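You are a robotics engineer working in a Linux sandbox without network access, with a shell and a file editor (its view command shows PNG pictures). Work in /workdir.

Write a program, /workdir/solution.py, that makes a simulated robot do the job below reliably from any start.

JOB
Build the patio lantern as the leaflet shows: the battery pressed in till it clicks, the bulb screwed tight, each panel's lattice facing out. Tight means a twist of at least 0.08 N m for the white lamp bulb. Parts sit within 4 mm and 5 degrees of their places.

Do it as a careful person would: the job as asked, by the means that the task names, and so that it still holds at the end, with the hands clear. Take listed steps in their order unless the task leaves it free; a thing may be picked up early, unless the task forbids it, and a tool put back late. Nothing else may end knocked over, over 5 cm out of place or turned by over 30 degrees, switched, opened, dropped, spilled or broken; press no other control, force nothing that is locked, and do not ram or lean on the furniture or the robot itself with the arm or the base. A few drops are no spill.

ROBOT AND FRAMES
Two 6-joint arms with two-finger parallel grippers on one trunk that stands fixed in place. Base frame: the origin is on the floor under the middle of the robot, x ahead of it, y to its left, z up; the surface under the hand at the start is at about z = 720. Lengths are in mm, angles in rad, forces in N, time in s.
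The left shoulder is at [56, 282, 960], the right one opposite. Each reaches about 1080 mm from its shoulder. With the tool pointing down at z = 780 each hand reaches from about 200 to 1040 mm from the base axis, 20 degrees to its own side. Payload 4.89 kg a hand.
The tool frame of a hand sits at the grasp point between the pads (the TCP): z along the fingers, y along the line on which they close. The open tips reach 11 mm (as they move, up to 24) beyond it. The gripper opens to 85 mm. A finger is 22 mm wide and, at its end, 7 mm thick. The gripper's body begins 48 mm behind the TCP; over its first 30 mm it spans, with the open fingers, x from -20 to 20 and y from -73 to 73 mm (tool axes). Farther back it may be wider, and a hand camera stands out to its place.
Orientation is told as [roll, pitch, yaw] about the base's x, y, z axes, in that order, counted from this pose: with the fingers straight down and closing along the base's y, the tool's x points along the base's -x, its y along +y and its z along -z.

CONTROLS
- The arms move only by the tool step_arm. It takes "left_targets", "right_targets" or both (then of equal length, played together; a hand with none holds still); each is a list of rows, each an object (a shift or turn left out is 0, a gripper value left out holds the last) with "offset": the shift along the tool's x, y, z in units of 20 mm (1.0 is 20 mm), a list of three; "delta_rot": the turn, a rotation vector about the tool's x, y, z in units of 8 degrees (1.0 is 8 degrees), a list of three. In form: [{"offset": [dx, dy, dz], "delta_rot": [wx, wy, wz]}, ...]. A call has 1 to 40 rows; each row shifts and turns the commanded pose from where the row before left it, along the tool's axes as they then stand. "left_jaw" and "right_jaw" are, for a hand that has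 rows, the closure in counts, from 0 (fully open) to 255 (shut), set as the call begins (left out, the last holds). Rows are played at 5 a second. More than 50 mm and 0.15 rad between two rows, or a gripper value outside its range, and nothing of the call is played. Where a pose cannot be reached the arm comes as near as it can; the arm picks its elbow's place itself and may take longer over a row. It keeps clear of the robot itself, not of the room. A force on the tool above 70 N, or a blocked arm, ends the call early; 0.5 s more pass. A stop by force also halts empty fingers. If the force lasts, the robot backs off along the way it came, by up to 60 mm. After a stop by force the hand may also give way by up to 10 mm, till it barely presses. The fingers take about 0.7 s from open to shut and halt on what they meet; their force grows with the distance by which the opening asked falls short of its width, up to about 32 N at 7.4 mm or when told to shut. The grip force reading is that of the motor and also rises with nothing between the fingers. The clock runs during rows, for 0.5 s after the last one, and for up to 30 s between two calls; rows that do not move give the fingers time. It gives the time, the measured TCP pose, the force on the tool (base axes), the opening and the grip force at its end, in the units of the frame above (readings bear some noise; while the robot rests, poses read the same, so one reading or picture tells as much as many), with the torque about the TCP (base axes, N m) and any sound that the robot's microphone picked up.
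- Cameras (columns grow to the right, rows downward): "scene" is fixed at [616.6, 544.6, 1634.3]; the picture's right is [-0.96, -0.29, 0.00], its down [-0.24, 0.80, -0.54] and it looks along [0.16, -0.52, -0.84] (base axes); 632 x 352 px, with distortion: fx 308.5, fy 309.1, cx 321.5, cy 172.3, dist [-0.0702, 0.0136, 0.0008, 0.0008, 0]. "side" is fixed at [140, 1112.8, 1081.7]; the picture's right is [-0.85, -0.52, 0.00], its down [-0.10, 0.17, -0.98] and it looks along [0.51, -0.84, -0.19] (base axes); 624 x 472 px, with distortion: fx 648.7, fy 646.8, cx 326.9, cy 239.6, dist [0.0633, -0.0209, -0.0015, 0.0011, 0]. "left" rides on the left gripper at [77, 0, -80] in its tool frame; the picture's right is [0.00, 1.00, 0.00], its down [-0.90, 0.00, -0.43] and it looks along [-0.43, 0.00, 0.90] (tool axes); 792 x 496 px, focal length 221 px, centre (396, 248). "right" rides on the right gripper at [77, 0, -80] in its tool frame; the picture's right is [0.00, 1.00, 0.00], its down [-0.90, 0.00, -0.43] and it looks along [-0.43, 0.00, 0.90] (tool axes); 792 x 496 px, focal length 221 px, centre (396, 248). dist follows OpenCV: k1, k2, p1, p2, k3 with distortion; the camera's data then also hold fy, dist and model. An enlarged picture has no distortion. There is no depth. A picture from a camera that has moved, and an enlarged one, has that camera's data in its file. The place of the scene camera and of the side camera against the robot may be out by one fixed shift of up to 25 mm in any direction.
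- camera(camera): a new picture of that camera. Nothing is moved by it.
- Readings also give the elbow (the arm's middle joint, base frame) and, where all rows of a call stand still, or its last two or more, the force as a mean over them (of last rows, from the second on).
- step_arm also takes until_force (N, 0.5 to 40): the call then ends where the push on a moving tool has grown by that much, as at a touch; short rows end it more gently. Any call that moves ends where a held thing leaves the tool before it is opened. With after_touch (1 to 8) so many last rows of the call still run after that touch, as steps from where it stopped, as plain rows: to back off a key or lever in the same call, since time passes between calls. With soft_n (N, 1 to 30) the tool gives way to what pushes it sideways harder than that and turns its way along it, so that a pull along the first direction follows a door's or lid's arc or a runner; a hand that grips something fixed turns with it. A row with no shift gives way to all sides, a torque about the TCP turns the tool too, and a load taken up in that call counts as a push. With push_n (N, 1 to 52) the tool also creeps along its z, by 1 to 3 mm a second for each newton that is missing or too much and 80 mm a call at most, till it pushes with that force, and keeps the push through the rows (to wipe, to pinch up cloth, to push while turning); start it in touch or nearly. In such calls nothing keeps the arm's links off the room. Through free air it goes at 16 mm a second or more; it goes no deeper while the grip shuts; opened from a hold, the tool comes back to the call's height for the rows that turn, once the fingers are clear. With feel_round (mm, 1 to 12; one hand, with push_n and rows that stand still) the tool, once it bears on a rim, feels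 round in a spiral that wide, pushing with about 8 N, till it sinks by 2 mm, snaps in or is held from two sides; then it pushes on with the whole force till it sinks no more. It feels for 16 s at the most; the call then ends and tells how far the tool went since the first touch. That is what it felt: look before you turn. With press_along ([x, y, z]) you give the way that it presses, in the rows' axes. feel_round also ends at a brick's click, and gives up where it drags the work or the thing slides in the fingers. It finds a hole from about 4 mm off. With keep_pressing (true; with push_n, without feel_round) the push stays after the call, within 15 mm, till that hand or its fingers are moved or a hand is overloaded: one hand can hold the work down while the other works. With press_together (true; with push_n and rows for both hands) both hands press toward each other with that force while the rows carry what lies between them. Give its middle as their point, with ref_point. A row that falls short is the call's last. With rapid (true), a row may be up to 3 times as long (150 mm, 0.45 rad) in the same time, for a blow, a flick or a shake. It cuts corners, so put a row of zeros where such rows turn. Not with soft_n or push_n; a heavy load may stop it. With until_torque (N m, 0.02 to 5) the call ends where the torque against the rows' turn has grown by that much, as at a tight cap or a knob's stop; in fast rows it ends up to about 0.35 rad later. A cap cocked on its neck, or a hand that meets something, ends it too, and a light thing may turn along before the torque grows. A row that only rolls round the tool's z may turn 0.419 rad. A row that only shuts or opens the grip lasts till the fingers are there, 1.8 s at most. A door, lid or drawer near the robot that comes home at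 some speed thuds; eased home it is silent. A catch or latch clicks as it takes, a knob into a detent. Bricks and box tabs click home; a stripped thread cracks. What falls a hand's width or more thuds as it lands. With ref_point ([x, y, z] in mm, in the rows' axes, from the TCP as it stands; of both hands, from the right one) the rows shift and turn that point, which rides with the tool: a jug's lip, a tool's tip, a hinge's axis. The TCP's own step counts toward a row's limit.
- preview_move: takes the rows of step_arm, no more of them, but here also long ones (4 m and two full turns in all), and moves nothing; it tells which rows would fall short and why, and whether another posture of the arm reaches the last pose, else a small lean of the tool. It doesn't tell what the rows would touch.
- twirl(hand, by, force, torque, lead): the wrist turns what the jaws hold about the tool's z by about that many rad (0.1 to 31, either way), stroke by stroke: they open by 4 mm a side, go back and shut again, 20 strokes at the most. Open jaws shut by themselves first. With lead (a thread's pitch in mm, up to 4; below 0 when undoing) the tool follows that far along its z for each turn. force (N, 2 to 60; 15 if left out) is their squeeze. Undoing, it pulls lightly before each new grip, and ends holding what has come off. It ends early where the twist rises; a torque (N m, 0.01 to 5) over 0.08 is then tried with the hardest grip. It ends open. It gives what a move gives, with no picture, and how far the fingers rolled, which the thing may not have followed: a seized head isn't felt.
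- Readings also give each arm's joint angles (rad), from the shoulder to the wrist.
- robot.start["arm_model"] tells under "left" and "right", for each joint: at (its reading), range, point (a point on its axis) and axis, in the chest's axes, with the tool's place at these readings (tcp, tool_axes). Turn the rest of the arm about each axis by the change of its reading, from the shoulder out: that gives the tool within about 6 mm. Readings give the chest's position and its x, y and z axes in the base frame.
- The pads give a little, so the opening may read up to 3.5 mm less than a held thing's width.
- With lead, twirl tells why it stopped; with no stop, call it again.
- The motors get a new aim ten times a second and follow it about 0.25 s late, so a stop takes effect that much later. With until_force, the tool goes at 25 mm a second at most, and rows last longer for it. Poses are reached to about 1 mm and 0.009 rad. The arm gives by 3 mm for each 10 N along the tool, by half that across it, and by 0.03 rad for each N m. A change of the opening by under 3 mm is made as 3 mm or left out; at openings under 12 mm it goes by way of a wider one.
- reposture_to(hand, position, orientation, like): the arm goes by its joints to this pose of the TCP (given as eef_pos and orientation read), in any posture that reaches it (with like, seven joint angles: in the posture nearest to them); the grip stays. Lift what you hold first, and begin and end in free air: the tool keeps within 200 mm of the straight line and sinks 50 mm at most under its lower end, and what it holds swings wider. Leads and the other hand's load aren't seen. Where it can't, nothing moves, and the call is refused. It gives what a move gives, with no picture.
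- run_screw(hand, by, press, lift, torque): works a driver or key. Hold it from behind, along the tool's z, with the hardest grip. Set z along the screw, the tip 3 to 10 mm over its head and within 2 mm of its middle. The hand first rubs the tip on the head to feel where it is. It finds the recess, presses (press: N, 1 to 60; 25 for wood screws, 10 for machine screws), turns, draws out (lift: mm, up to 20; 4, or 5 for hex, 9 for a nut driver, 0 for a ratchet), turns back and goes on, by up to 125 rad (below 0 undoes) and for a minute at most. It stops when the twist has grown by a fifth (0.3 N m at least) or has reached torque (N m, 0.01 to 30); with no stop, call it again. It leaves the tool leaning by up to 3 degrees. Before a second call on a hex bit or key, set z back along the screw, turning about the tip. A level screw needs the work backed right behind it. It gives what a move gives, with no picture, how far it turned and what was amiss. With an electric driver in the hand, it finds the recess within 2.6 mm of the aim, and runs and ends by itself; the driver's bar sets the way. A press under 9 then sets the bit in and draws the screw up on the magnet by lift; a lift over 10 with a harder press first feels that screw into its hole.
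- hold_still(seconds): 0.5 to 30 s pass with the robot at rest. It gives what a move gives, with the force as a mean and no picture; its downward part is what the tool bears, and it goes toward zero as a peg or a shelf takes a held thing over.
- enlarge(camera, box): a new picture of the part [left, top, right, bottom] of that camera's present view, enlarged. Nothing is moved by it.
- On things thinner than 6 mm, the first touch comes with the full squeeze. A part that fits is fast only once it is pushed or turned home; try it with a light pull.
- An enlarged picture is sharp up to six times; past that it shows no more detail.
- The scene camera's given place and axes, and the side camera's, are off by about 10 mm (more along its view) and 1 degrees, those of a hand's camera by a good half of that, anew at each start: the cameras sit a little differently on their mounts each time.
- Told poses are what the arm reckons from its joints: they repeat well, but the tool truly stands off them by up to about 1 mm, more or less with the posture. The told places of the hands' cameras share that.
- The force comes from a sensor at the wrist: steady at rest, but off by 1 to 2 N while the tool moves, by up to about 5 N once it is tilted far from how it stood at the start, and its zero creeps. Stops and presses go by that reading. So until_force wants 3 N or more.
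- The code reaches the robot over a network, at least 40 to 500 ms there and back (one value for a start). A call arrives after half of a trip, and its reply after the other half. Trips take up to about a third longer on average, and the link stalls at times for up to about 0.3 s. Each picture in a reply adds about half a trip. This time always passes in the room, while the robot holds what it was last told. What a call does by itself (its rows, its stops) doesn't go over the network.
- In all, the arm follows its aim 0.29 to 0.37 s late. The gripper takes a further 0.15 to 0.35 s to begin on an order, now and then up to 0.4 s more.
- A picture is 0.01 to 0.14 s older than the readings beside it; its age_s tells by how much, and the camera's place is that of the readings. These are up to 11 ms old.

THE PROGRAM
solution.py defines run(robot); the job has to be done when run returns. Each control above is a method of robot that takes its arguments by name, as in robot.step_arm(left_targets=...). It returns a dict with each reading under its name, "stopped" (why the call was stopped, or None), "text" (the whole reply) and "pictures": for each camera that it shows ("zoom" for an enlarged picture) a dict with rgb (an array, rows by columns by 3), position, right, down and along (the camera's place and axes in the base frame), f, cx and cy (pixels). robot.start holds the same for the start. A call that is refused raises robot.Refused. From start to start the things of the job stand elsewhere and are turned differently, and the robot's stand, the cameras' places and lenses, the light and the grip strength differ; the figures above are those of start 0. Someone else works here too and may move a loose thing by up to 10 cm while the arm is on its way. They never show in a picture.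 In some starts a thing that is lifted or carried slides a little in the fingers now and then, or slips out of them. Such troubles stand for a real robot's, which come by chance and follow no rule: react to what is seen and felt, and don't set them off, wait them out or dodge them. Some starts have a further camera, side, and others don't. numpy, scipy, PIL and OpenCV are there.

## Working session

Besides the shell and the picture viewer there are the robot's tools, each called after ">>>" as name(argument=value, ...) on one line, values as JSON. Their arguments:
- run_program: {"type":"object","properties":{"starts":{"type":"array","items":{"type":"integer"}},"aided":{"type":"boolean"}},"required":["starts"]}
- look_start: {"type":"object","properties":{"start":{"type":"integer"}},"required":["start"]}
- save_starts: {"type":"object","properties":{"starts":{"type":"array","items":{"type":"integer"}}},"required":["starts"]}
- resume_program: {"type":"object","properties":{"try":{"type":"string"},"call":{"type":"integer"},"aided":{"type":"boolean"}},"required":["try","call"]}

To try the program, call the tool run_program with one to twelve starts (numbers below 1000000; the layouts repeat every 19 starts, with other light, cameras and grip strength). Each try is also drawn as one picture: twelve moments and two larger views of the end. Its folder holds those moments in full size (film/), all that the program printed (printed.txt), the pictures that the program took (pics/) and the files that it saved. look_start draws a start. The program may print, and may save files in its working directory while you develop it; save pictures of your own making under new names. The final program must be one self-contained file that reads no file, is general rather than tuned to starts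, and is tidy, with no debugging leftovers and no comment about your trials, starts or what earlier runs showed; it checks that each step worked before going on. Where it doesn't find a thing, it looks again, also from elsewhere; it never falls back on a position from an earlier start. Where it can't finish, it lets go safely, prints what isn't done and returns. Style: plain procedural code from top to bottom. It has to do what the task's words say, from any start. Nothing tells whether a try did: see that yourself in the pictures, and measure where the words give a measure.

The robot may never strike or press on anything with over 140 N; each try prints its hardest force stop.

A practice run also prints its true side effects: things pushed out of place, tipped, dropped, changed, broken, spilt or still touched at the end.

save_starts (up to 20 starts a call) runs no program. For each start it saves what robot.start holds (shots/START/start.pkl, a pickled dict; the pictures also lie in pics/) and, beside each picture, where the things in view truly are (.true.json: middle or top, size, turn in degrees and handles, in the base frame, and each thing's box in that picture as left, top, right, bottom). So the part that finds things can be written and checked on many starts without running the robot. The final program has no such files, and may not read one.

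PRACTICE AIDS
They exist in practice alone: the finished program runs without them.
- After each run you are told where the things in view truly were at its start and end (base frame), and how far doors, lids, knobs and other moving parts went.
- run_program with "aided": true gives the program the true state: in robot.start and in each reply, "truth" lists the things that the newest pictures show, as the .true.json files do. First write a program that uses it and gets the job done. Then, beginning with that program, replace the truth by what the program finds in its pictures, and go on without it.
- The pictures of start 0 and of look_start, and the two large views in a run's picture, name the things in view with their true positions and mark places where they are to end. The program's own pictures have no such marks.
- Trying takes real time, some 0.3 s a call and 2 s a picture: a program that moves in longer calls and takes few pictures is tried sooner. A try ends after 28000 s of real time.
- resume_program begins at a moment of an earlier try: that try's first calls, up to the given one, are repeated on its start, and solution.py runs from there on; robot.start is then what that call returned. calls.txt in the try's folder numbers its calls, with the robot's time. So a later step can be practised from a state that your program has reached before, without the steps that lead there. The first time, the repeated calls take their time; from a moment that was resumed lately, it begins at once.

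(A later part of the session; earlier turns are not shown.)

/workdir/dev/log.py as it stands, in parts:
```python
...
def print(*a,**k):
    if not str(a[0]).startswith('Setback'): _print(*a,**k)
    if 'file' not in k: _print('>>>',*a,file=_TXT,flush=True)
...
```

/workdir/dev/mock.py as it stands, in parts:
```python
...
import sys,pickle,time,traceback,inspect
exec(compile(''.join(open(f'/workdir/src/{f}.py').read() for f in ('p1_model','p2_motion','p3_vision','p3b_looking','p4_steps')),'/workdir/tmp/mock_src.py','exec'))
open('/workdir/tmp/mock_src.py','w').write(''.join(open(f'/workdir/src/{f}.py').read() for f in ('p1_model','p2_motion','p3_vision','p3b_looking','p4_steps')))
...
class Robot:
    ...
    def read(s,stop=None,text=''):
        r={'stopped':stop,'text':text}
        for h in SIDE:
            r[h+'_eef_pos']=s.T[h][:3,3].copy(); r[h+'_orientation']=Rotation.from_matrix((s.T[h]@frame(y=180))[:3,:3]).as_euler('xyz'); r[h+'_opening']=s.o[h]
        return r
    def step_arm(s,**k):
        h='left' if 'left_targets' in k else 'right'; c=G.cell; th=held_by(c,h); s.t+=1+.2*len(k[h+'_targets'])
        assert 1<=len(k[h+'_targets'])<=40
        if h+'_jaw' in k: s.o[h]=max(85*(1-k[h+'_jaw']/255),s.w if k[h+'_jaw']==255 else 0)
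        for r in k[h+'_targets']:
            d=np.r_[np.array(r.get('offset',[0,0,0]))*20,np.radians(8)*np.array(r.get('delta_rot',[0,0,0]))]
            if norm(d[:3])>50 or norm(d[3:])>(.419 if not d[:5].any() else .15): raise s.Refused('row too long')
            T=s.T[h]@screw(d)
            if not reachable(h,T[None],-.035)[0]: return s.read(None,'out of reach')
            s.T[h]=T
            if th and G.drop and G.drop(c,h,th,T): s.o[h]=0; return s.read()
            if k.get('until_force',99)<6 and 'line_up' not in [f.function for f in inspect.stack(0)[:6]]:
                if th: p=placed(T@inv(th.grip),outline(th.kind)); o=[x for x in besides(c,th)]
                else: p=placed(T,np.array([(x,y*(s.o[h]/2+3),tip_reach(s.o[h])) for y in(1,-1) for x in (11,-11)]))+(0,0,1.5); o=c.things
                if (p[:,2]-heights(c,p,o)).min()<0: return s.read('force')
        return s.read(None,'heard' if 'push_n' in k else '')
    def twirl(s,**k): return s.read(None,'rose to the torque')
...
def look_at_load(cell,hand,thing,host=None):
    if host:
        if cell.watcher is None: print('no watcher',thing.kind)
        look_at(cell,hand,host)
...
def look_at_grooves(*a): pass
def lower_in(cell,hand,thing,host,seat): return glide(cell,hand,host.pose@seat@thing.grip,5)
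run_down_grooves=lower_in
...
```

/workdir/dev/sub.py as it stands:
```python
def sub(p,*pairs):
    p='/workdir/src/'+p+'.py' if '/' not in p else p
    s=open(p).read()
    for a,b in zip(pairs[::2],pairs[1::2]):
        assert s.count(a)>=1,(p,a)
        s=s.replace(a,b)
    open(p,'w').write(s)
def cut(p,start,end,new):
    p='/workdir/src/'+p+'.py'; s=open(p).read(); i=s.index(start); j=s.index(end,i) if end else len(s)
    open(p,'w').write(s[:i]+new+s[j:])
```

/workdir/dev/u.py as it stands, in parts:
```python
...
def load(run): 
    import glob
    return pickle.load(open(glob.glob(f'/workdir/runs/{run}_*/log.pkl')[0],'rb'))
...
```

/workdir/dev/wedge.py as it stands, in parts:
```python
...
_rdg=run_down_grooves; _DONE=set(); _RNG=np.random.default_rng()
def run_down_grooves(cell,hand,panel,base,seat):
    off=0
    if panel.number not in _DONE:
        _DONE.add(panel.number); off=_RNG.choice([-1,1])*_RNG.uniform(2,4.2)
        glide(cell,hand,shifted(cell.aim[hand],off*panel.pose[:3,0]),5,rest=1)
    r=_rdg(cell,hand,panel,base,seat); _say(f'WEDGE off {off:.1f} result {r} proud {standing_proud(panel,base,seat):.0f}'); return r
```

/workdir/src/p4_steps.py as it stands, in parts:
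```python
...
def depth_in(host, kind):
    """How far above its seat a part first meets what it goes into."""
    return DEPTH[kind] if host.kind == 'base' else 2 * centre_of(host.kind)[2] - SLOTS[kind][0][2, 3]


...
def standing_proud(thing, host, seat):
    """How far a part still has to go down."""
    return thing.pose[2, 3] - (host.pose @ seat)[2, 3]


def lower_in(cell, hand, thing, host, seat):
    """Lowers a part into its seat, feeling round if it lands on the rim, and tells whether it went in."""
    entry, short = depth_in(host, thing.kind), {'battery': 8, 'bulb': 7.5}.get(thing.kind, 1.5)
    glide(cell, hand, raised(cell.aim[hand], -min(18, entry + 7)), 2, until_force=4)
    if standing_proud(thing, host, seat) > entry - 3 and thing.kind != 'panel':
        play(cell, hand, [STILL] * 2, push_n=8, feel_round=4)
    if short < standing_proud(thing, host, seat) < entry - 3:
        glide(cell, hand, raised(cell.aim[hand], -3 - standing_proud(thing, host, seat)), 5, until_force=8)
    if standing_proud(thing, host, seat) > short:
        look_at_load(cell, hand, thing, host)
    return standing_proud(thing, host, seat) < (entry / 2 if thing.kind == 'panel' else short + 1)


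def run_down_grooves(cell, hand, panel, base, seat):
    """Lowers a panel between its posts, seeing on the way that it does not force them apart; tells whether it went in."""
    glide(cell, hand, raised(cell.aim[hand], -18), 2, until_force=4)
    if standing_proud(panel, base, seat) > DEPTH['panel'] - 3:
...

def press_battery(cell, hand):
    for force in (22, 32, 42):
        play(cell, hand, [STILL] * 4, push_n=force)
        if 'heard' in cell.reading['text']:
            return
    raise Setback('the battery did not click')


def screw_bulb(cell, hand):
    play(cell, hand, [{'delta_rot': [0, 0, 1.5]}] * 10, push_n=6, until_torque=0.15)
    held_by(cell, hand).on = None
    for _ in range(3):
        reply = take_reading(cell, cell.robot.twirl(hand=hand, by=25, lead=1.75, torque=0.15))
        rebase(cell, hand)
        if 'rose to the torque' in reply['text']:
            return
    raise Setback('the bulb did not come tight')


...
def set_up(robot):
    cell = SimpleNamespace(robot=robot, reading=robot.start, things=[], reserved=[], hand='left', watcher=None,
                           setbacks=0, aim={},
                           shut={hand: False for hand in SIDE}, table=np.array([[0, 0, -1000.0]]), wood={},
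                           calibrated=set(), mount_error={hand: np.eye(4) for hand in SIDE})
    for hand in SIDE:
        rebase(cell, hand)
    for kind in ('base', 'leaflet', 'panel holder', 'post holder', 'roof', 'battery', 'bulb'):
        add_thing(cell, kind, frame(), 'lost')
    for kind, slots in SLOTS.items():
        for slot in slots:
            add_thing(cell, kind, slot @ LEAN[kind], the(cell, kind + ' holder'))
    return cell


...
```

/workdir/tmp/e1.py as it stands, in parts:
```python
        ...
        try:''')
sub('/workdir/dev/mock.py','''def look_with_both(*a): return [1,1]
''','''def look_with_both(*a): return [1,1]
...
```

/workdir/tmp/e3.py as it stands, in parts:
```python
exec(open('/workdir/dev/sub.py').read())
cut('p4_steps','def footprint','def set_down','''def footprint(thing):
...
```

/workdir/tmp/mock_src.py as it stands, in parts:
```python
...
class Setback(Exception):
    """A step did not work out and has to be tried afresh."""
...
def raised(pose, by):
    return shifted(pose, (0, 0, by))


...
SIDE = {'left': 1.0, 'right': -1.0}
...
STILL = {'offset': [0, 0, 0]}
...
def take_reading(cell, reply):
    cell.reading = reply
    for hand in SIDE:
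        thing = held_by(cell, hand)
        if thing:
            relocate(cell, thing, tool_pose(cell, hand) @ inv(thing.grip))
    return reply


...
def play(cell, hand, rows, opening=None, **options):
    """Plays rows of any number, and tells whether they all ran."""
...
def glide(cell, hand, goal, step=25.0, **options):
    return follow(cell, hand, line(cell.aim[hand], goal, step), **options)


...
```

View /workdir/runs/022_start43/film.png

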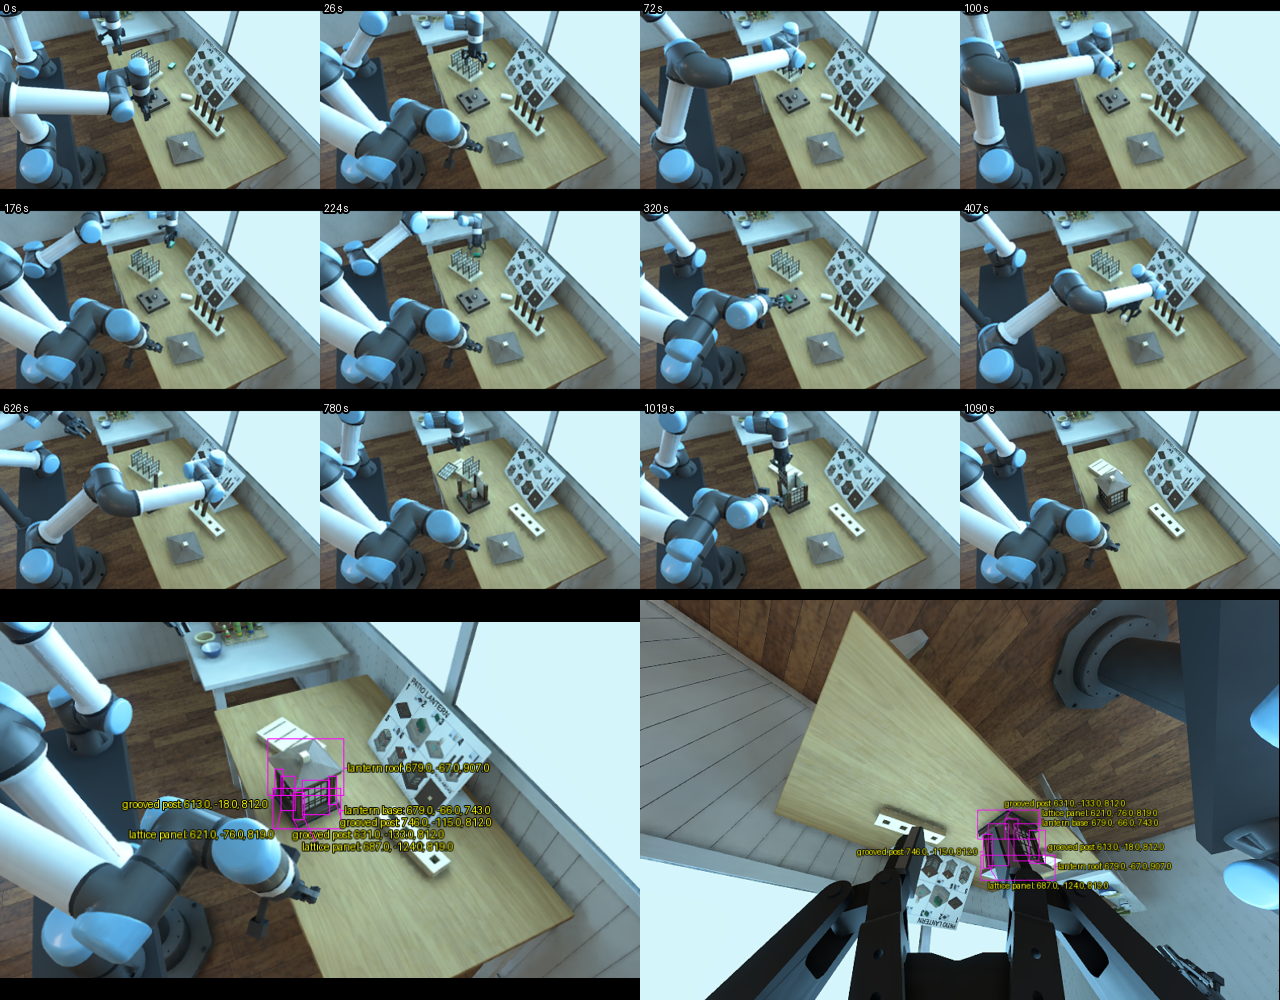

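```bash
cd /workdir && python3 - <<'EOF'
import pickle,glob
exec(open('/workdir/dev/vu.py').read())
f=sorted(glob.glob('runs/022_start43/v*.pkl'))[-1]; T=pickle.load(open(f,'rb'))[3]
print([(t['centre'],t['yaw'],t['tilt']) for t in T['lattice panel'] if abs(t['centre'][2]-819)<2])
EOF
grep -B62 'battery does not go in' runs/022_start38/trace.txt | grep -vE 'enlarge|fit .* base' | cut -c1-200 | tail -42;  grep -A40 'battery does not go in' runs/022_start38/trace.txt | grep -vE 'enlarge|fit .* base' | cut -c1-200 | grep -E 'lower_in|press|>>>'
```

```text
[([737.0, -58.0, 819.0], 99.0, 0), ([687.0, -124.0, 819.0], -171.0, 180), ([670.0, -9.0, 819.0], -171.0, 0), ([621.0, -76.0, 819.0], -81.0, 0)]
127 t=345 l line_up/steer/glide 2 {'until_force': 5} [757.9  82.8 804.3] F [ 0.4  0.3 -0.3] o 22.0 HELD battery d=[0.  0.7 0. ] tilt=1/0 
      fit [128, 129] battery 0.98 d=[ 0.4 -0.1 -0.4] yaw=0.1 tilt=0.3/1
130 t=347 l line_up/steer/glide 2 {'until_force': 5} [758.5  81.9 805.3] F [ 0.6  1.  -0.8] o 22.0 HELD battery d=[-0.  -0.  -0.4] tilt=1/0 
131 t=350 l insert/lower_in/glide 9 {'until_force': 4} [758.5  82.2 794. ] F [ 0.2  0.9 -0.5] o 22.0 HELD battery d=[ 0.1 -0.3 -0.7] tilt=1/0 ["stopped in row 8 (left hand): the force on the tool chan
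132 t=351 l insert/lower_in/glide 4 {'until_force': 8} [757.9  82.8 793.3] F [ 0.3  0.5 -0.6] o 22.0 HELD battery d=[ 0.7 -0.7 -0.4] tilt=1/0 ["stopped in row 3 (left hand): the force on the tool chan
      fit [133, 134] battery 0.99 d=[ 0.5  0.8 -0.2] yaw=-0.0 tilt=0.3/1
135 t=353 l insert/go/glide 6  [758.5  81.9 807.9] F [ 0.4  0.3 -1. ] o 22.0 HELD battery d=[0.1 0.2 0.4] tilt=1/0 
      fit [136, 137] battery 0.98 d=[-0.  -0.4  0.2] yaw=-0.0 tilt=0.2/1
138 t=355 l line_up/steer/glide 2 {'until_force': 5} [758.1  82.6 804.8] F [ 0.6  0.1 -0.5] o 22.0 HELD battery d=[ 0.5  0.8 -0.9] tilt=2/0 
      fit [139, 140] battery 1.00 d=[ 0.4 -0.5 -0.6] yaw=-0.2 tilt=1.9/2
141 t=357 l line_up/steer/glide 2 {'until_force': 5} [758.5  83.  804.5] F [ 1.  -0.1 -0.5] o 22.0 HELD battery d=[ 0.1 -0.2  0.1] tilt=1/0 
      fit [142, 143] battery 0.99 d=[0.5 0.  0.1] yaw=-0.2 tilt=1.8/1
144 t=359 l line_up/steer/glide 2 {'until_force': 5} [757.6  82.2 805. ] F [ 0.6  0.2 -0.2] o 22.0 HELD battery d=[0.1 0.5 0.6] tilt=1/0 
      fit [145, 146] battery 0.97 d=[ 0.2 -0.2 -0.5] yaw=-0.3 tilt=0.3/1
147 t=361 l line_up/steer/glide 2 {'until_force': 5} [758.2  82.6 804.2] F [ 0.6  0.6 -0.8] o 22.0 HELD battery d=[-0.3  0.4 -0.3] tilt=2/0 
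148 t=363 l insert/lower_in/glide 9 {'until_force': 4} [757.7  82.7 793.8] F [-2.5  0.5  0.9] o 22.0 HELD battery d=[ 0.5 -0.4  0.3] tilt=1/0 ["stopped in row 7 (left hand): the force on the tool chan
149 t=364 l insert/lower_in/glide 4 {'until_force': 8} [757.6  82.7 793.5] F [-1.1  0.   0. ] o 22.0 HELD battery d=[ 0.4 -0.4 -0. ] tilt=1/0 ["stopped in row 2 (left hand): the force on the tool chan
      fit [150, 151] battery 0.97 d=[ 0.2  0.5 -0.4] yaw=0.0 tilt=1.6/1
152 t=367 l insert/go/glide 6  [758.1  82.8 808.3] F [ 1.1  0.3 -0.6] o 22.0 HELD battery d=[ 0.6  0.7 -0.6] tilt=2/2 
      fit [153, 154] battery 1.00 d=[ 0.5 -0.3 -0.2] yaw=0.1 tilt=1.9/2
155 t=369 l line_up/steer/glide 2 {'until_force': 5} [758.8  83.1 804.4] F [ 0.5  0.7 -0.5] o 22.0 HELD battery d=[-0.7  0.4 -0.1] tilt=1/0 
      fit [156, 157] battery 0.99 d=[-0.2 -0.7  0. ] yaw=0.1 tilt=1.5/1
158 t=371 l line_up/steer/glide 2 {'until_force': 5} [757.   82.3 804. ] F [ 1.   0.  -0.3] o 22.0 HELD battery d=[-0.4 -0.  -0.4] tilt=2/0 
      fit [159, 160] battery 1.00 d=[ 0.9 -0.2 -0.3] yaw=-0.2 tilt=0.1/2
161 t=373 l line_up/steer/glide 2 {'until_force': 5} [758.   83.  804.7] F [ 0.8  0.  -0.8] o 22.0 HELD battery d=[0.7 0.8 0.4] tilt=2/0 
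162 t=375 l insert/lower_in/glide 9 {'until_force': 4} [757.5  83.  793.2] F [-0.4  0.2 -0.7] o 22.0 HELD battery d=[ 0.2  0.6 -0.1] tilt=2/0 ["stopped in row 8 (left hand): the force on the tool chan
163 t=376 l insert/lower_in/glide 3 {'until_force': 8} [757.6  83.  792.9] F [-0.5  1.3  0. ] o 22.0 HELD battery d=[ 0.3  0.6 -0.4] tilt=1/0 ["stopped in row 3 (left hand): the force on the tool chan
      fit [164, 165] battery 0.97 d=[ 0.5 -0.5 -0.6] yaw=-0.1 tilt=1.3/1
166 t=379 l insert/go/glide 6  [758.2  83.  807.2] F [ 0.8  0.1 -2.1] o 22.0 HELD battery d=[-0.1  0.6 -0.3] tilt=2/1 
>>> Setback: the battery does not go in.
>>> Setback: the battery does not go in.
186 t=403 l insert/lower_in/glide 9 {'until_force': 4} [757.4  83.1 793.4] F [ 0.1 -0.1 -0.8] o 22.0 HELD battery d=[-0.   0.2  0. ] tilt=2/0 ["stopped in row 8 (left hand): the force on the tool chan
187 t=404 l insert/lower_in/glide 4 {'until_force': 8} [757.3  82.9 787. ] F [-0.1  0.1 -2.5] o 22.0 HELD battery d=[-0.1  0.4 -0.4] tilt=2/0 ["stopped in row 4 (left hand): the force on the tool chan
188 t=406 l install/press_battery 4 {'push_n': 22} [757.9  83.  781.6] F [-5.3  1.  14.1] o 22.0 HELD battery d=[0.2 0.5 0.2] tilt=1/1 ['heard: snap']
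```

```bash
cd /workdir && grep -oh "heard: [a-z ,]*" runs/*/trace.txt | sort | uniq -c; for k in battery bulb post roof; do echo $k entries $(grep -h "lower_in/glide [0-9]* {'until_force': 4}" runs/01[7-9]*/trace.txt runs/02*/trace.txt | grep -c "HELD $k") feel $(grep -h "feel_round" runs/01[7-9]*/trace.txt runs/02*/trace.txt | grep -c "HELD $k") retries $(grep -hE "(insert|lower_in)/go/glide" runs/01[7-9]*/trace.txt runs/02*/trace.txt | grep -c "HELD $k"); done; grep -E "(insert|lower_in)/go/glide" runs/01[7-9]*/trace.txt runs/02*/trace.txt | grep -v "HELD panel" | cut -c6-130; grep -h feel_round runs/*/trace.txt | cut -c1-420 | head
```

```text
     51 heard: snap
     19 heard: thud
      4 heard: thud, thud
battery entries 57 feel 3 retries 6
bulb entries 54 feel 0 retries 4
post entries 200 feel 3 retries 1
roof entries 39 feel 1 retries 1
017_start10/trace.txt:144 t=390 l lower_in/go/glide 4  [714.8 -63.1 804.5] F [-0.5  1.2 -0.8] o 22.0 HELD battery d=[-0.9 -1.
017_start12/trace.txt:98 t=246 l lower_in/go/glide 4  [718.3 -50.5 804.4] F [ 0.1  0.  -0.7] o 22.0 HELD battery d=[-0.6 -1.3
017_start2/trace.txt:308 t=723 r lower_in/go/glide 4  [697.8 -24.6 905.9] F [-0.5  1.8 -0.1] o 20.0 HELD post d=[ 1.2  0.9 -0
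020_start18/trace.txt:142 t=373 l lower_in/go/glide 4  [794.7  -9.3 834.2] F [ 0.8 -0.5 -0.4] o 35.2 HELD bulb d=[-1.7  1.   
020_start18/trace.txt:153 t=384 l lower_in/go/glide 4  [793.6  -9.3 834.3] F [ 0.8  0.6 -0.2] o 35.2 HELD bulb d=[-2.4  0.2  
020_start18/trace.txt:164 t=395 l lower_in/go/glide 4  [794.8  -9.6 834.3] F [ 1.1  0.5 -0.9] o 35.2 HELD bulb d=[-2.6  0.4  
020_start18/trace.txt:180 t=419 l lower_in/go/glide 4  [794.6  -9.2 834.2] F [ 1.1  0.  -0.8] o 35.2 HELD bulb d=[-1.8  1.1  
020_start7/trace.txt:510 t=1192 r lower_in/go/glide 4  [755.8  47.4 955. ] F [-0.7  0.3 -1.3] o 24.0 HELD roof d=[-0.4 -0.2 -
021_start28/trace.txt:163 t=408 r insert/go/glide 6  [776.6  70.9 803.7] F [-0.8  0.2 -0.6] o 22.0 HELD battery d=[0.1 0.6 0.
022_start38/trace.txt:135 t=353 l insert/go/glide 6  [758.5  81.9 807.9] F [ 0.4  0.3 -1. ] o 22.0 HELD battery d=[0.1 0.2 0.
022_start38/trace.txt:152 t=367 l insert/go/glide 6  [758.1  82.8 808.3] F [ 1.1  0.3 -0.6] o 22.0 HELD battery d=[ 0.6  0.7 
022_start38/trace.txt:166 t=379 l insert/go/glide 6  [758.2  83.  807.2] F [ 0.8  0.1 -2.1] o 22.0 HELD battery d=[-0.1  0.6 
264 t=683 r install/insert/lower_in 2 {'push_n': 8, 'feel_round': 4} [628.4 -42.2 879.2] F [-2.7 -0.9  7.6] o 19.9 HELD post d=[-0.7 -1.4 -0.2] tilt=0/0 ['the right tool went since the first touch: [-0.1, 0.3, -0.8]']
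312 t=784 r install/insert/lower_in 2 {'push_n': 8, 'feel_round': 4} [681.9  52.  876.7] F [-0.7 -0.2  9. ] o 19.9 HELD post d=[ 0.4  0.4 -2.8] tilt=0/0 ['the right tool went since the first touch: [0.5, -0.1, -2.8]']
150 t=382 l install/insert/lower_in 2 {'push_n': 8, 'feel_round': 4} [787.   82.4 782.5] F [ 0.8 -0.5  2. ] o 22.1 HELD battery d=[-0.3  0.5  0.4] tilt=1/1 ['the left tool went since the first touch: [0.5, -0.1, -5.5]', 'stopped in row 2 (left hand): it sank and bears again, or is held from two sides; the commanded pose is now the measured one']
140 t=379 l install/insert/lower_in 2 {'push_n': 8, 'feel_round': 4} [687.5 -10.1 782.9] F [0.6 0.2 1.7] o 22.1 HELD battery d=[-0.7 -0.2  0.6] tilt=1/1 ['the left tool went since the first touch: [0.0, 0.0, -6.9]', 'stopped in row 2 (left hand): it sank and bears again, or is held from two sides; the commanded pose is now the measured one']
177 t=474 l install/insert/lower_in 2 {'push_n': 8, 'feel_round': 4} [688.  -52.7 783.4] F [ 1.  -0.1  1.7] o 22.1 HELD battery d=[-0.3  0.4  0. ] tilt=0/0 ['the left tool went since the first touch: [-0.4, 0.2, -8.0]', 'stopped in row 2 (left hand): it sank and bears again, or is held from two sides; the commanded pose is now the measured one']
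506 t=1189 r install/insert/lower_in 2 {'push_n': 8, 'feel_round': 4} [755.6  48.1 941.3] F [-1.   0.   6.2] o 24.0 HELD roof d=[-1.1  0.6 -0.9] tilt=4/3 ['the right tool went since the first touch: [-0.8, 3.4, -7.2]']
198 t=541 r install/insert/lower_in 2 {'push_n': 8, 'feel_round': 4} [739.5 103.4 877.9] F [-1.  -0.7  8.6] o 19.9 HELD post d=[ 0.2 -0.  -1.2] tilt=0/0 ['the right tool went since the first touch: [1.1, 0.0, -1.6]']
```

```bash
cd /workdir && cat > tmp/e4.py <<'EOF'
exec(open('/workdir/dev/sub.py').read())
cut('p4_steps','def lower_in','def run_down_grooves','''def lower_in(cell, hand, thing, host, seat):
    """Lowers a part into its seat, feeling round if it catches on the rim, and tells whether it went in."""
    entry, short = depth_in(host, thing.kind), {'battery': 8, 'bulb': 7.5}.get(thing.kind, 1.5)
    glide(cell, hand, raised(cell.aim[hand], -min(18, entry + 7)), 2, until_force=4)
    for may_feel in (thing.kind != 'panel', False):
        if short < standing_proud(thing, host, seat) < entry - 3:
            glide(cell, hand, raised(cell.aim[hand], -3 - standing_proud(thing, host, seat)), 5, until_force=8)
        if not may_feel or standing_proud(thing, host, seat) < max(short + 1, 4):
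            break
        play(cell, hand, [STILL] * 2, push_n=8, feel_round=4)
    if standing_proud(thing, host, seat) > short:
        look_at_load(cell, hand, thing, host)
    return standing_proud(thing, host, seat) < (entry / 2 if thing.kind == 'panel' else short + 1)


''')
cut('p4_steps','def press_battery','def screw_bulb','''def press_battery(cell, hand):
    for force in (22, 32, 42):
        play(cell, hand, [STILL] * 4, push_n=force)
        if cell.clicked:
            return
    raise Setback('the battery did not click')


''')
sub('p2_motion','''    cell.reading = reply
''','''    cell.reading = reply
    cell.clicked |= 'snap' in reply['text']
''')
sub('p4_steps','''    cell = SimpleNamespace(robot=robot, reading=robot.start, things=[], reserved=[], hand='left', watcher=None,
                           setbacks=0, aim={},
                           shut={hand: False for hand in SIDE}, table=np.array([[0, 0, -1000.0]]), wood={},
                           calibrated=set(), mount_error={hand: np.eye(4) for hand in SIDE})
''','''    """All that the program knows: the hands' state, the cameras' mounts, the table and the things, not yet found."""
    cell = SimpleNamespace(
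        robot=robot, reading=robot.start, setbacks=0, clicked=False,
        hand='left', watcher=None, aim={}, shut={hand: False for hand in SIDE},
        calibrated=set(), mount_error={hand: np.eye(4) for hand in SIDE},
        table=np.array([[0, 0, -1000.0]]), wood={}, things=[], reserved=[])
''')
sub('/workdir/dev/mock.py',"'heard' if 'push_n' in k","'heard: snap' if 'push_n' in k")
EOF
python3 tmp/e4.py; grep -n "number\|\.fast" src/*.py | cut -c1-170; grep -h -B3 "heard: snap" runs/02*/trace.txt | grep "heard: snap" | awk '{print $4,$6,$7}' | sort | uniq -c;  awk 'length>128' src/*.py | wc -l
```

```text
src/p1_model.py:131:    thing = SimpleNamespace(kind=kind, pose=pose, on=on, number=len(cell.things), tries=0, alarms=0,
src/p2_motion.py:37:    """Plays rows of any number, and tells whether they all ran."""
src/p4_steps.py:620:    for seat in free_seats(cell, thing, base, SEATS[thing.kind]) if thing.fast else []:
src/p4_steps.py:684:    thing.fast = True
     31 install/press_battery {'push_n': 22}
5
```

```bash
cd /workdir && ls && cat build.sh && wc -l src/*.py dev/*.py && cat src/p1_model.py
```

```text
build.sh
dev
pics
runs
shots
solution.py
src
start0
tmp
#!/bin/sh
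# dev build (with logging) or final build: ./build.sh [final]
cd /workdir
cat src/p1_model.py src/p2_motion.py src/p3_vision.py src/p3b_looking.py src/p4_steps.py > solution.py
[ "$1" = final ] || cat dev/log.py >> solution.py
[ "$1" = drops ] && cat dev/drops.txt dev/drop.py >> solution.py
python3 -c "import ast;ast.parse(open('solution.py').read())"
   359 src/p1_model.py
   192 src/p2_motion.py
   288 src/p3_vision.py
   491 src/p3b_looking.py
   784 src/p4_steps.py
    55 dev/aid.py
    26 dev/drop.py
    24 dev/e1.py
    23 dev/e2.py
    55 dev/e3.py
    39 dev/e4.py
    23 dev/e5.py
     7 dev/e6.py
    57 dev/fit0.py
    49 dev/kin.py
    63 dev/lib0.py
   120 dev/log.py
    11 dev/mk_layouts.py
   131 dev/mock.py
    10 dev/mont.py
    17 dev/moves.py
     9 dev/ov.py
    10 dev/plot.py
    10 dev/sub.py
    35 dev/t_amiss.py
    20 dev/t_base.py
    34 dev/t_cal.py
    21 dev/t_confirm.py
    12 dev/t_face.py
    26 dev/t_hold.py
    14 dev/t_hold2.py
    10 dev/t_kin.py
    12 dev/t_leaf.py
    21 dev/t_load.py
    14 dev/t_one.py
    34 dev/t_pairs.py
    32 dev/t_riders.py
    20 dev/t_roof.py
    27 dev/t_round.py
    21 dev/t_search.py
    12 dev/t_site.py
    19 dev/t_survey.py
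    15 dev/t_table.py
    26 dev/t_vote.py
     8 dev/t_watch.py
    16 dev/tr.py
    13 dev/troubles.py
    25 dev/u.py
    43 dev/vu.py
     9 dev/wedge.py
  3392 total
"""Builds the patio lantern: base, battery, bulb, four posts, four panels, roof.

Lengths are in mm and poses are 4 x 4 matrices in the robot's base frame. A part's own frame has its
origin in the middle of its foot and z pointing up, as the part stands in the finished lantern.
"""
from itertools import chain
from types import SimpleNamespace

import cv2
import numpy as np
from numpy.linalg import inv, norm
from scipy.optimize import least_squares
from scipy.spatial import ConvexHull
from scipy.spatial.transform import Rotation


class Setback(Exception):
    """A step did not work out and has to be tried afresh."""


# ---------------------------------------------------------------- poses

def frame(at=(0, 0, 0), x=0.0, y=0.0, z=0.0):
    """The pose at a point, turned about x, then y, then z by so many degrees."""
    pose = np.eye(4)
    pose[:3, :3] = Rotation.from_euler('xyz', [x, y, z], degrees=True).as_matrix()
    pose[:3, 3] = at
    return pose


def pointing(at, yaw=0.0, lean=0.0):
    """A tool pose with the fingers down; a positive lean lowers the camera's side."""
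    return frame(at, y=180 - lean, z=yaw)


def screw(change):
    """The pose made of a shift and a rotation vector."""
    pose = np.eye(4)
    pose[:3, :3] = cv2.Rodrigues(np.array(change[3:6], float))[0]
    pose[:3, 3] = change[:3]
    return pose


def shifted(pose, by):
    pose = pose.copy()
    pose[..., :3, 3] += by
    return pose


def raised(pose, by):
    return shifted(pose, (0, 0, by))


def placed(pose, points):
    """Points given in a pose's frame, seen from outside it."""
    return points @ np.swapaxes(pose[..., :3, :3], -1, -2) + pose[..., None, :3, 3]


def apart(a, b):
    """Distance and angle in degrees between two poses."""
    return norm(a[:3, 3] - b[:3, 3]), np.degrees(Rotation.from_matrix(a[:3, :3].T @ b[:3, :3]).magnitude())


def heading(pose):
    return np.degrees(np.arctan2(pose[1, 0], pose[0, 0]))


def grid(*ranges):
    return np.stack(np.meshgrid(*ranges, indexing='ij'), -1).reshape(-1, len(ranges))


def steps(reach, step):
    return np.arange(-reach, reach + step / 2, step)


def line(start, end, step):
    """Poses on the straight way from one pose to another, both included."""
    turn = Rotation.from_matrix(start[:3, :3].T @ end[:3, :3]).as_rotvec()
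    way = end[:3, 3] - start[:3, 3]
    count = max(1, int(np.ceil(max(norm(way) / step, norm(turn) / 0.1))))
    return np.array([shifted(start @ screw(np.r_[0, 0, 0, turn * t]), way * t) for t in np.linspace(0, 1, count + 1)])


# ---------------------------------------------------------------- the kit

TABLE = 720.0
UP = np.array([0, 0, 1.0])
QUARTERS = (0, 90, 180, 270)

# Each kind of thing as boxes: middle, half size.
SOLIDS = {
    'base': [((0, 0, 6), (82, 82, 6)), ((0, 0, 21), (78, 78, 9)), ((0, 12, 33), (14, 14, 3)), ((0, 12, 41), (4, 4, 6))],
    'battery': [((0, 0, 18), (29.7, 10.6, 17.7))],
    'bulb': [((0, 0, 37), (18, 18, 37))],
    'post': [((0, 0, 78), (10, 10, 78))],
    'panel': [((0, 0, 69.5), (51.5, 2.15, 69.5))],
    'roof': [((0, 0, 6), (76, 76, 6)), ((0, 0, 14), (82.7, 82.7, 2)), ((0, 0, 21), (42, 42, 4)), ((0, 0, 40), (11.7, 11.7, 16))],
    'post holder': [((0, 0, 17.5), (34.6, 125, 17.5))],
    'panel holder': [((0, 0, 13.2), (66.2, 120.4, 13.2))],
    'leaflet': [((2, 0, 153), (2, 210, 153)), ((135, 0, 153), (130, 208, 2))],
}

# The slots of the holders, how the parts lean in them, and their seats on the base. A panel's lattice faces its -y.
SLOTS = {
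    'post': [frame((0, y, 10)) for y in (-93, -31, 31, 93)],
    'panel': [frame((0, y, 8)) for y in (-90, -30, 30, 90)],
}
LEAN = {'post': frame(), 'panel': frame((0, -0.8, 0), x=3)}
SEATS = {
    'battery': [frame((0, -32, 14))],
    'bulb': [frame((0, 12, 36))],
    'post': [frame(z=turn) @ frame((58, 58, 14)) for turn in QUARTERS],
    'panel': [frame(z=turn) @ frame((0, -58, 30)) for turn in QUARTERS],
    'roof': [frame((0, 0, 159))],
}
# How far above its seat a part first meets the lantern, and the turns about z that leave it the same.
DEPTH = {'battery': 16, 'bulb': 11, 'post': 16, 'panel': 140, 'roof': 10}
TURNS = {'battery': (0, 180), 'bulb': range(0, 360, 30), 'post': QUARTERS, 'panel': (0,), 'roof': QUARTERS}


def outline(kind):
    """Points along the edges of a thing's boxes."""
    points = []
    for middle, half in SOLIDS[kind]:
        ticks = grid(*[np.linspace(-1, 1, int(h / 9) + 2) for h in half])
        points.append(middle + ticks[(abs(ticks) == 1).sum(1) >= 2] * half)
    return np.vstack(points)


def add_thing(cell, kind, pose, on=None):
    thing = SimpleNamespace(kind=kind, pose=pose, on=on, number=len(cell.things), tries=0, alarms=0,
                            fast=kind not in ('battery', 'bulb'))
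    cell.things.append(thing)
    return thing


def all_of(cell, kind):
    return [thing for thing in cell.things if thing.kind == kind]


def the(cell, kind):
    return all_of(cell, kind)[0]


def riders(cell, thing):
    return [other for other in cell.things if other.on is thing]


def relocate(cell, thing, pose):
    """Notes a thing's new pose; what stands in it goes along."""
    for rider in riders(cell, thing):
        rider.pose = pose @ inv(thing.pose) @ rider.pose
    thing.pose = pose


def besides(cell, thing):
    """All else that is known to rest on the table."""
    return [other for other in cell.things if other is not thing and other.on not in ('lost', *SIDE)
            and (other.on is None or other.on.on is None)]


def free_seats(cell, thing, host, seats):
    taken = [other.pose for other in besides(cell, thing) if other.kind == thing.kind]
    return [seat for seat in seats if all(apart(host.pose @ seat, pose)[0] > 15 for pose in taken)]


def upright(thing):
    return thing.pose[2, 2] > 0.9


def centre_of(kind):
    return np.array(SOLIDS[kind][0][0], float)


def middle_of(thing):
    return placed(thing.pose, centre_of(thing.kind)[None])[0]


def upended(kind, pose):
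    """A thing's pose with top and foot changed round."""
    return pose @ frame(2 * centre_of(kind), y=180)


def squared(pose, own, wanted):
    """A pose turned the shortest way that makes one direction run along another."""
    axis = np.cross(own, wanted)
    turn = axis / max(norm(axis), 1e-9) * np.arctan2(norm(axis), own @ wanted)
    return frame(pose[:3, 3]) @ screw(np.r_[0, 0, 0, turn]) @ frame(-pose[:3, 3]) @ pose


def nearest_axis(thing, direction):
    """Of a thing's six axis directions, the one nearest to a direction."""
    axes = np.vstack([thing.pose[:3, :3].T, -thing.pose[:3, :3].T])
    return axes[np.argmax(axes @ direction)]


def attitude_of(thing):
    """A thing's pose when laid flat on its lowest side, counted from the point on the ground under its middle."""
    pose = squared(thing.pose, nearest_axis(thing, UP), UP)
    middle = placed(pose, centre_of(thing.kind)[None])[0]
    return shifted(pose, (-middle[0], -middle[1], -placed(pose, outline(thing.kind))[:, 2].min()))


def gaps(points, things):
    """Each point's distance from the nearest of these things."""
    nearest = np.full(points.shape[:-1], 1000.0)
    for thing in things:
        local = (points - thing.pose[:3, 3]) @ thing.pose[:3, :3]
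        for middle, half in SOLIDS[thing.kind]:
            nearest = np.minimum(nearest, norm(np.maximum(abs(local - middle) - half, 0), axis=-1))
    return nearest


def free_run(solids, starts, ends):
    """How much of each straight way, as a share, is covered before it runs into a box; a solid is a pose and boxes."""
    share = np.ones(len(starts))
    for pose, boxes in solids:
        start, way = (starts - pose[:3, 3]) @ pose[:3, :3], (ends - starts) @ pose[:3, :3] + 1e-9
        for middle, half in boxes:
            a, b = [(middle - start + side * (np.array(half) - 0.3)) / way for side in (-1, 1)]
            entry = np.maximum(np.minimum(a, b).max(1), 0)
            share = np.where(entry < np.maximum(a, b).min(1), np.minimum(share, entry), share)
    return share


def inside_table(cell, points):
    """How far each point lies inside the table's edge."""
    return -(points[..., :2] @ cell.table[:, :2].T + cell.table[:, 2]).max(-1)


def heights(cell, spots, things):
    """The height of the topmost surface at each spot."""
    floor = np.c_[spots[:, :2], np.zeros(len(spots))]
    tops = 1500 * (1 - free_run([(thing.pose, SOLIDS[thing.kind]) for thing in things], floor + 1500 * UP, floor))
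    return np.maximum(tops, TABLE * (inside_table(cell, spots) > 0))


# ---------------------------------------------------------------- the arms

SIDE = {'left': 1.0, 'right': -1.0}
OTHER = {'left': 'right', 'right': 'left'}
SHOULDER = np.array([60.0, 420.0, 960.0])
TRUNK = np.array([200.0, 480.0, 1080.0])
UPPER_ARM, FOREARM, WRIST_ASIDE, WRIST_AHEAD, TOOL_LENGTH = 425.0, 392.0, 134.0, 100.0, 242.0
JOINT_LOW = np.array([-2.9, -1.55, 0.25, -1.05, 0.35, -2.98])
JOINT_HIGH = np.array([2.9, 1.9, 2.65, 4.6, 2.8, 2.98])
MOUNT = frame((77, 0, -80), y=-25.5) @ frame(z=90)  # the hand's camera in the tool's frame

# Balls (x, y, z, radius) round the gripper's body, its camera and the wrist, in the tool's frame.
HAND_BALLS = np.array([
    (0, 0, -68, 24), (0, 42, -88, 26), (0, -42, -88, 26), (0, 0, -108, 40), (0, 0, -150, 42), (0, 0, -195, 42),
    (0, 0, -242, 45), (0, 0, -275, 42), (50, 0, -110, 24), (82, 0, -91, 32)], float)


def turned(vectors, axis, angles):
    """Each vector turned about a coordinate axis by its own angle."""
    i, j = (axis + 1) % 3, (axis + 2) % 3
    result = vectors.copy()
    result[:, i] = np.cos(angles) * vectors[:, i] - np.sin(angles) * vectors[:, j]
    result[:, j] = np.sin(angles) * vectors[:, i] + np.cos(angles) * vectors[:, j]
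    return result


def joints_for(hand, tools):
    """Joint angles for a stack of tool poses; NaN where the arm cannot get there."""
    mirror = np.array([1, SIDE[hand], 1])
    x, z = tools[:, :3, 0] * mirror, tools[:, :3, 2] * mirror
    wrist = tools[:, :3, 3] * mirror - TOOL_LENGTH * z - SHOULDER
    with np.errstate(invalid='ignore'):
        out = np.sqrt(wrist[:, 0] ** 2 + wrist[:, 1] ** 2 - WRIST_ASIDE ** 2)
        swing = np.arctan2(wrist[:, 1], wrist[:, 0]) + np.arctan2(WRIST_ASIDE, out)
        x, z = turned(x, 2, -swing), turned(z, 2, -swing)
        bend, pitch = np.arccos(-z[:, 1]), np.arctan2(-z[:, 0], -z[:, 2])
        ahead, up = out - WRIST_AHEAD * np.cos(pitch), wrist[:, 2] + WRIST_AHEAD * np.sin(pitch)
        elbow = np.arccos((ahead ** 2 + up ** 2 - UPPER_ARM ** 2 - FOREARM ** 2) / (2 * UPPER_ARM * FOREARM))
    lift = np.arctan2(ahead, up) - np.arctan2(FOREARM * np.sin(elbow), UPPER_ARM + FOREARM * np.cos(elbow))
    x = turned(turned(x, 1, -pitch), 0, -bend)
    joints = np.c_[-swing, lift, elbow, lift + elbow - pitch, bend, np.arctan2(x[:, 2], -x[:, 0])]
    joints[np.isnan(elbow)] = np.nan
    return joints


def reachable(hand, tools, spare=0.0):
    """Which poses lie inside the joints' ranges, with that many rad to spare."""
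    joints = joints_for(hand, tools)
    return np.all((joints > JOINT_LOW + spare) & (joints < JOINT_HIGH - spare), 1)


def arm_points(hand, joints):
    """Elbow, end of the forearm and the two wrist joints for a stack of joint angles."""
    slope, pitch, none = joints[:, 1] + joints[:, 2], joints[:, 1] + joints[:, 2] - joints[:, 3], 0 * joints[:, 0]
    elbow = UPPER_ARM * np.c_[np.sin(joints[:, 1]), none, np.cos(joints[:, 1])]
    end = elbow + FOREARM * np.c_[np.sin(slope), none, np.cos(slope)]
    inner = end - (0, WRIST_ASIDE, 0)
    outer = inner + WRIST_AHEAD * np.c_[np.cos(pitch), none, -np.sin(pitch)]
    return [(turned(point, 2, -joints[:, 0]) + SHOULDER) * (1, SIDE[hand], 1) for point in (elbow, end, inner, outer)]


def tools_for(hand, joints):
    """Tool poses for a stack of joint angles."""
    axes = []
    for axis in ((-1.0, 0, 0), (0, -1.0, 0)):
        axis = turned(turned(np.tile(axis, (len(joints), 1)), 1, joints[:, 5]), 0, joints[:, 4])
        axis = turned(turned(axis, 1, joints[:, 1] + joints[:, 2] - joints[:, 3]), 2, -joints[:, 0])
        axes.append(axis * (1, SIDE[hand], 1))
    x, z = axes
    tools = np.tile(np.eye(4), (len(joints), 1, 1))
    tools[:, :3] = np.stack([x, np.cross(z, x), z, arm_points(hand, joints)[3] + TOOL_LENGTH * z], -1)
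    return tools


def tip_reach(opening):
    """How far the finger tips reach beyond the TCP."""
    return 24.3 - 57 * (1 - np.sqrt(1 - (opening / 114 - 0.104) ** 2))


def finger_balls(opening):
    tip, half = tip_reach(opening), opening / 2
    links = [(x, half + 3.5, tip - 3.5, 3.5) for x in (-7.5, 7.5)] + [(x, half + 5, tip - 15, 7) for x in (-5, 5)]
    links += [(0, half + 7, tip - 32, 13), (0, 0.6 * half + 26, tip - 68, 22)]
    return np.array([(x, side * y, z, radius) for x, y, z, radius in links for side in (1, -1)])


def arm_balls(hand, tools, opening):
    """Middles and radii of balls that cover the arm at each tool pose; the first ten are the fingers."""
    elbow, end, inner, outer = arm_points(hand, joints_for(hand, tools))
    links = [elbow + (end - elbow) * t for t in np.linspace(0, 1, 6)]
    links += [end + (inner - end) * t for t in (-0.2, 0.5, 1)] + [inner + (outer - inner) * t for t in (-0.25, 0.5)]
    own = np.vstack([finger_balls(opening), HAND_BALLS])
    middles = np.concatenate([placed(tools, own[:, :3]), np.stack(links, 1)], 1)
    return middles, np.r_[own[:, 3], 65, np.full(len(links) - 1, 46)]


def between_arms(hand, tools, other_tool):
    """The gap between the two arms for each pose of one hand."""
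    middles, radii = arm_balls(hand, tools, 85)
    others, other_radii = arm_balls(OTHER[hand], other_tool[None], 85)
    return (norm(middles[:, :, None] - others[0], axis=-1) - radii[:, None] - other_radii).min((1, 2))


def room(cell, hand, tools, opening, ignore=(), load=None, other_arm=True):
    """The least gap, at each tool pose, between the arm with its load and all else; negative out of reach."""
    least = np.full(len(tools), -100.0)
    fine = reachable(hand, tools, -0.03)
    if not fine.any():
        return least
    things = [thing for thing in cell.things if thing.on != hand and not any(thing is x for x in ignore)]
    middles, radii = arm_balls(hand, tools[fine], opening)
    beside, above = gaps(middles, things) - radii, middles[..., 2] - radii - TABLE
    beside[:, 10:] -= 3
    above[:, :10] *= 20  # the fingers may come closer to things than the rest may, and much closer to the table
    gap = np.minimum(beside, np.maximum(above, -inside_table(cell, middles) - radii)).min(1)
    gap = np.minimum(gap, (norm(np.maximum(abs(middles) - TRUNK, 0), axis=-1) - radii).min(1))
    if load is not None:
        gap = np.minimum(gap, gaps(placed(tools[fine], load), things).min(1))
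    if other_arm:
        gap = np.minimum(gap, between_arms(hand, tools[fine], cell.aim[OTHER[hand]]) - 30)
    least[fine] = gap
    return least
```

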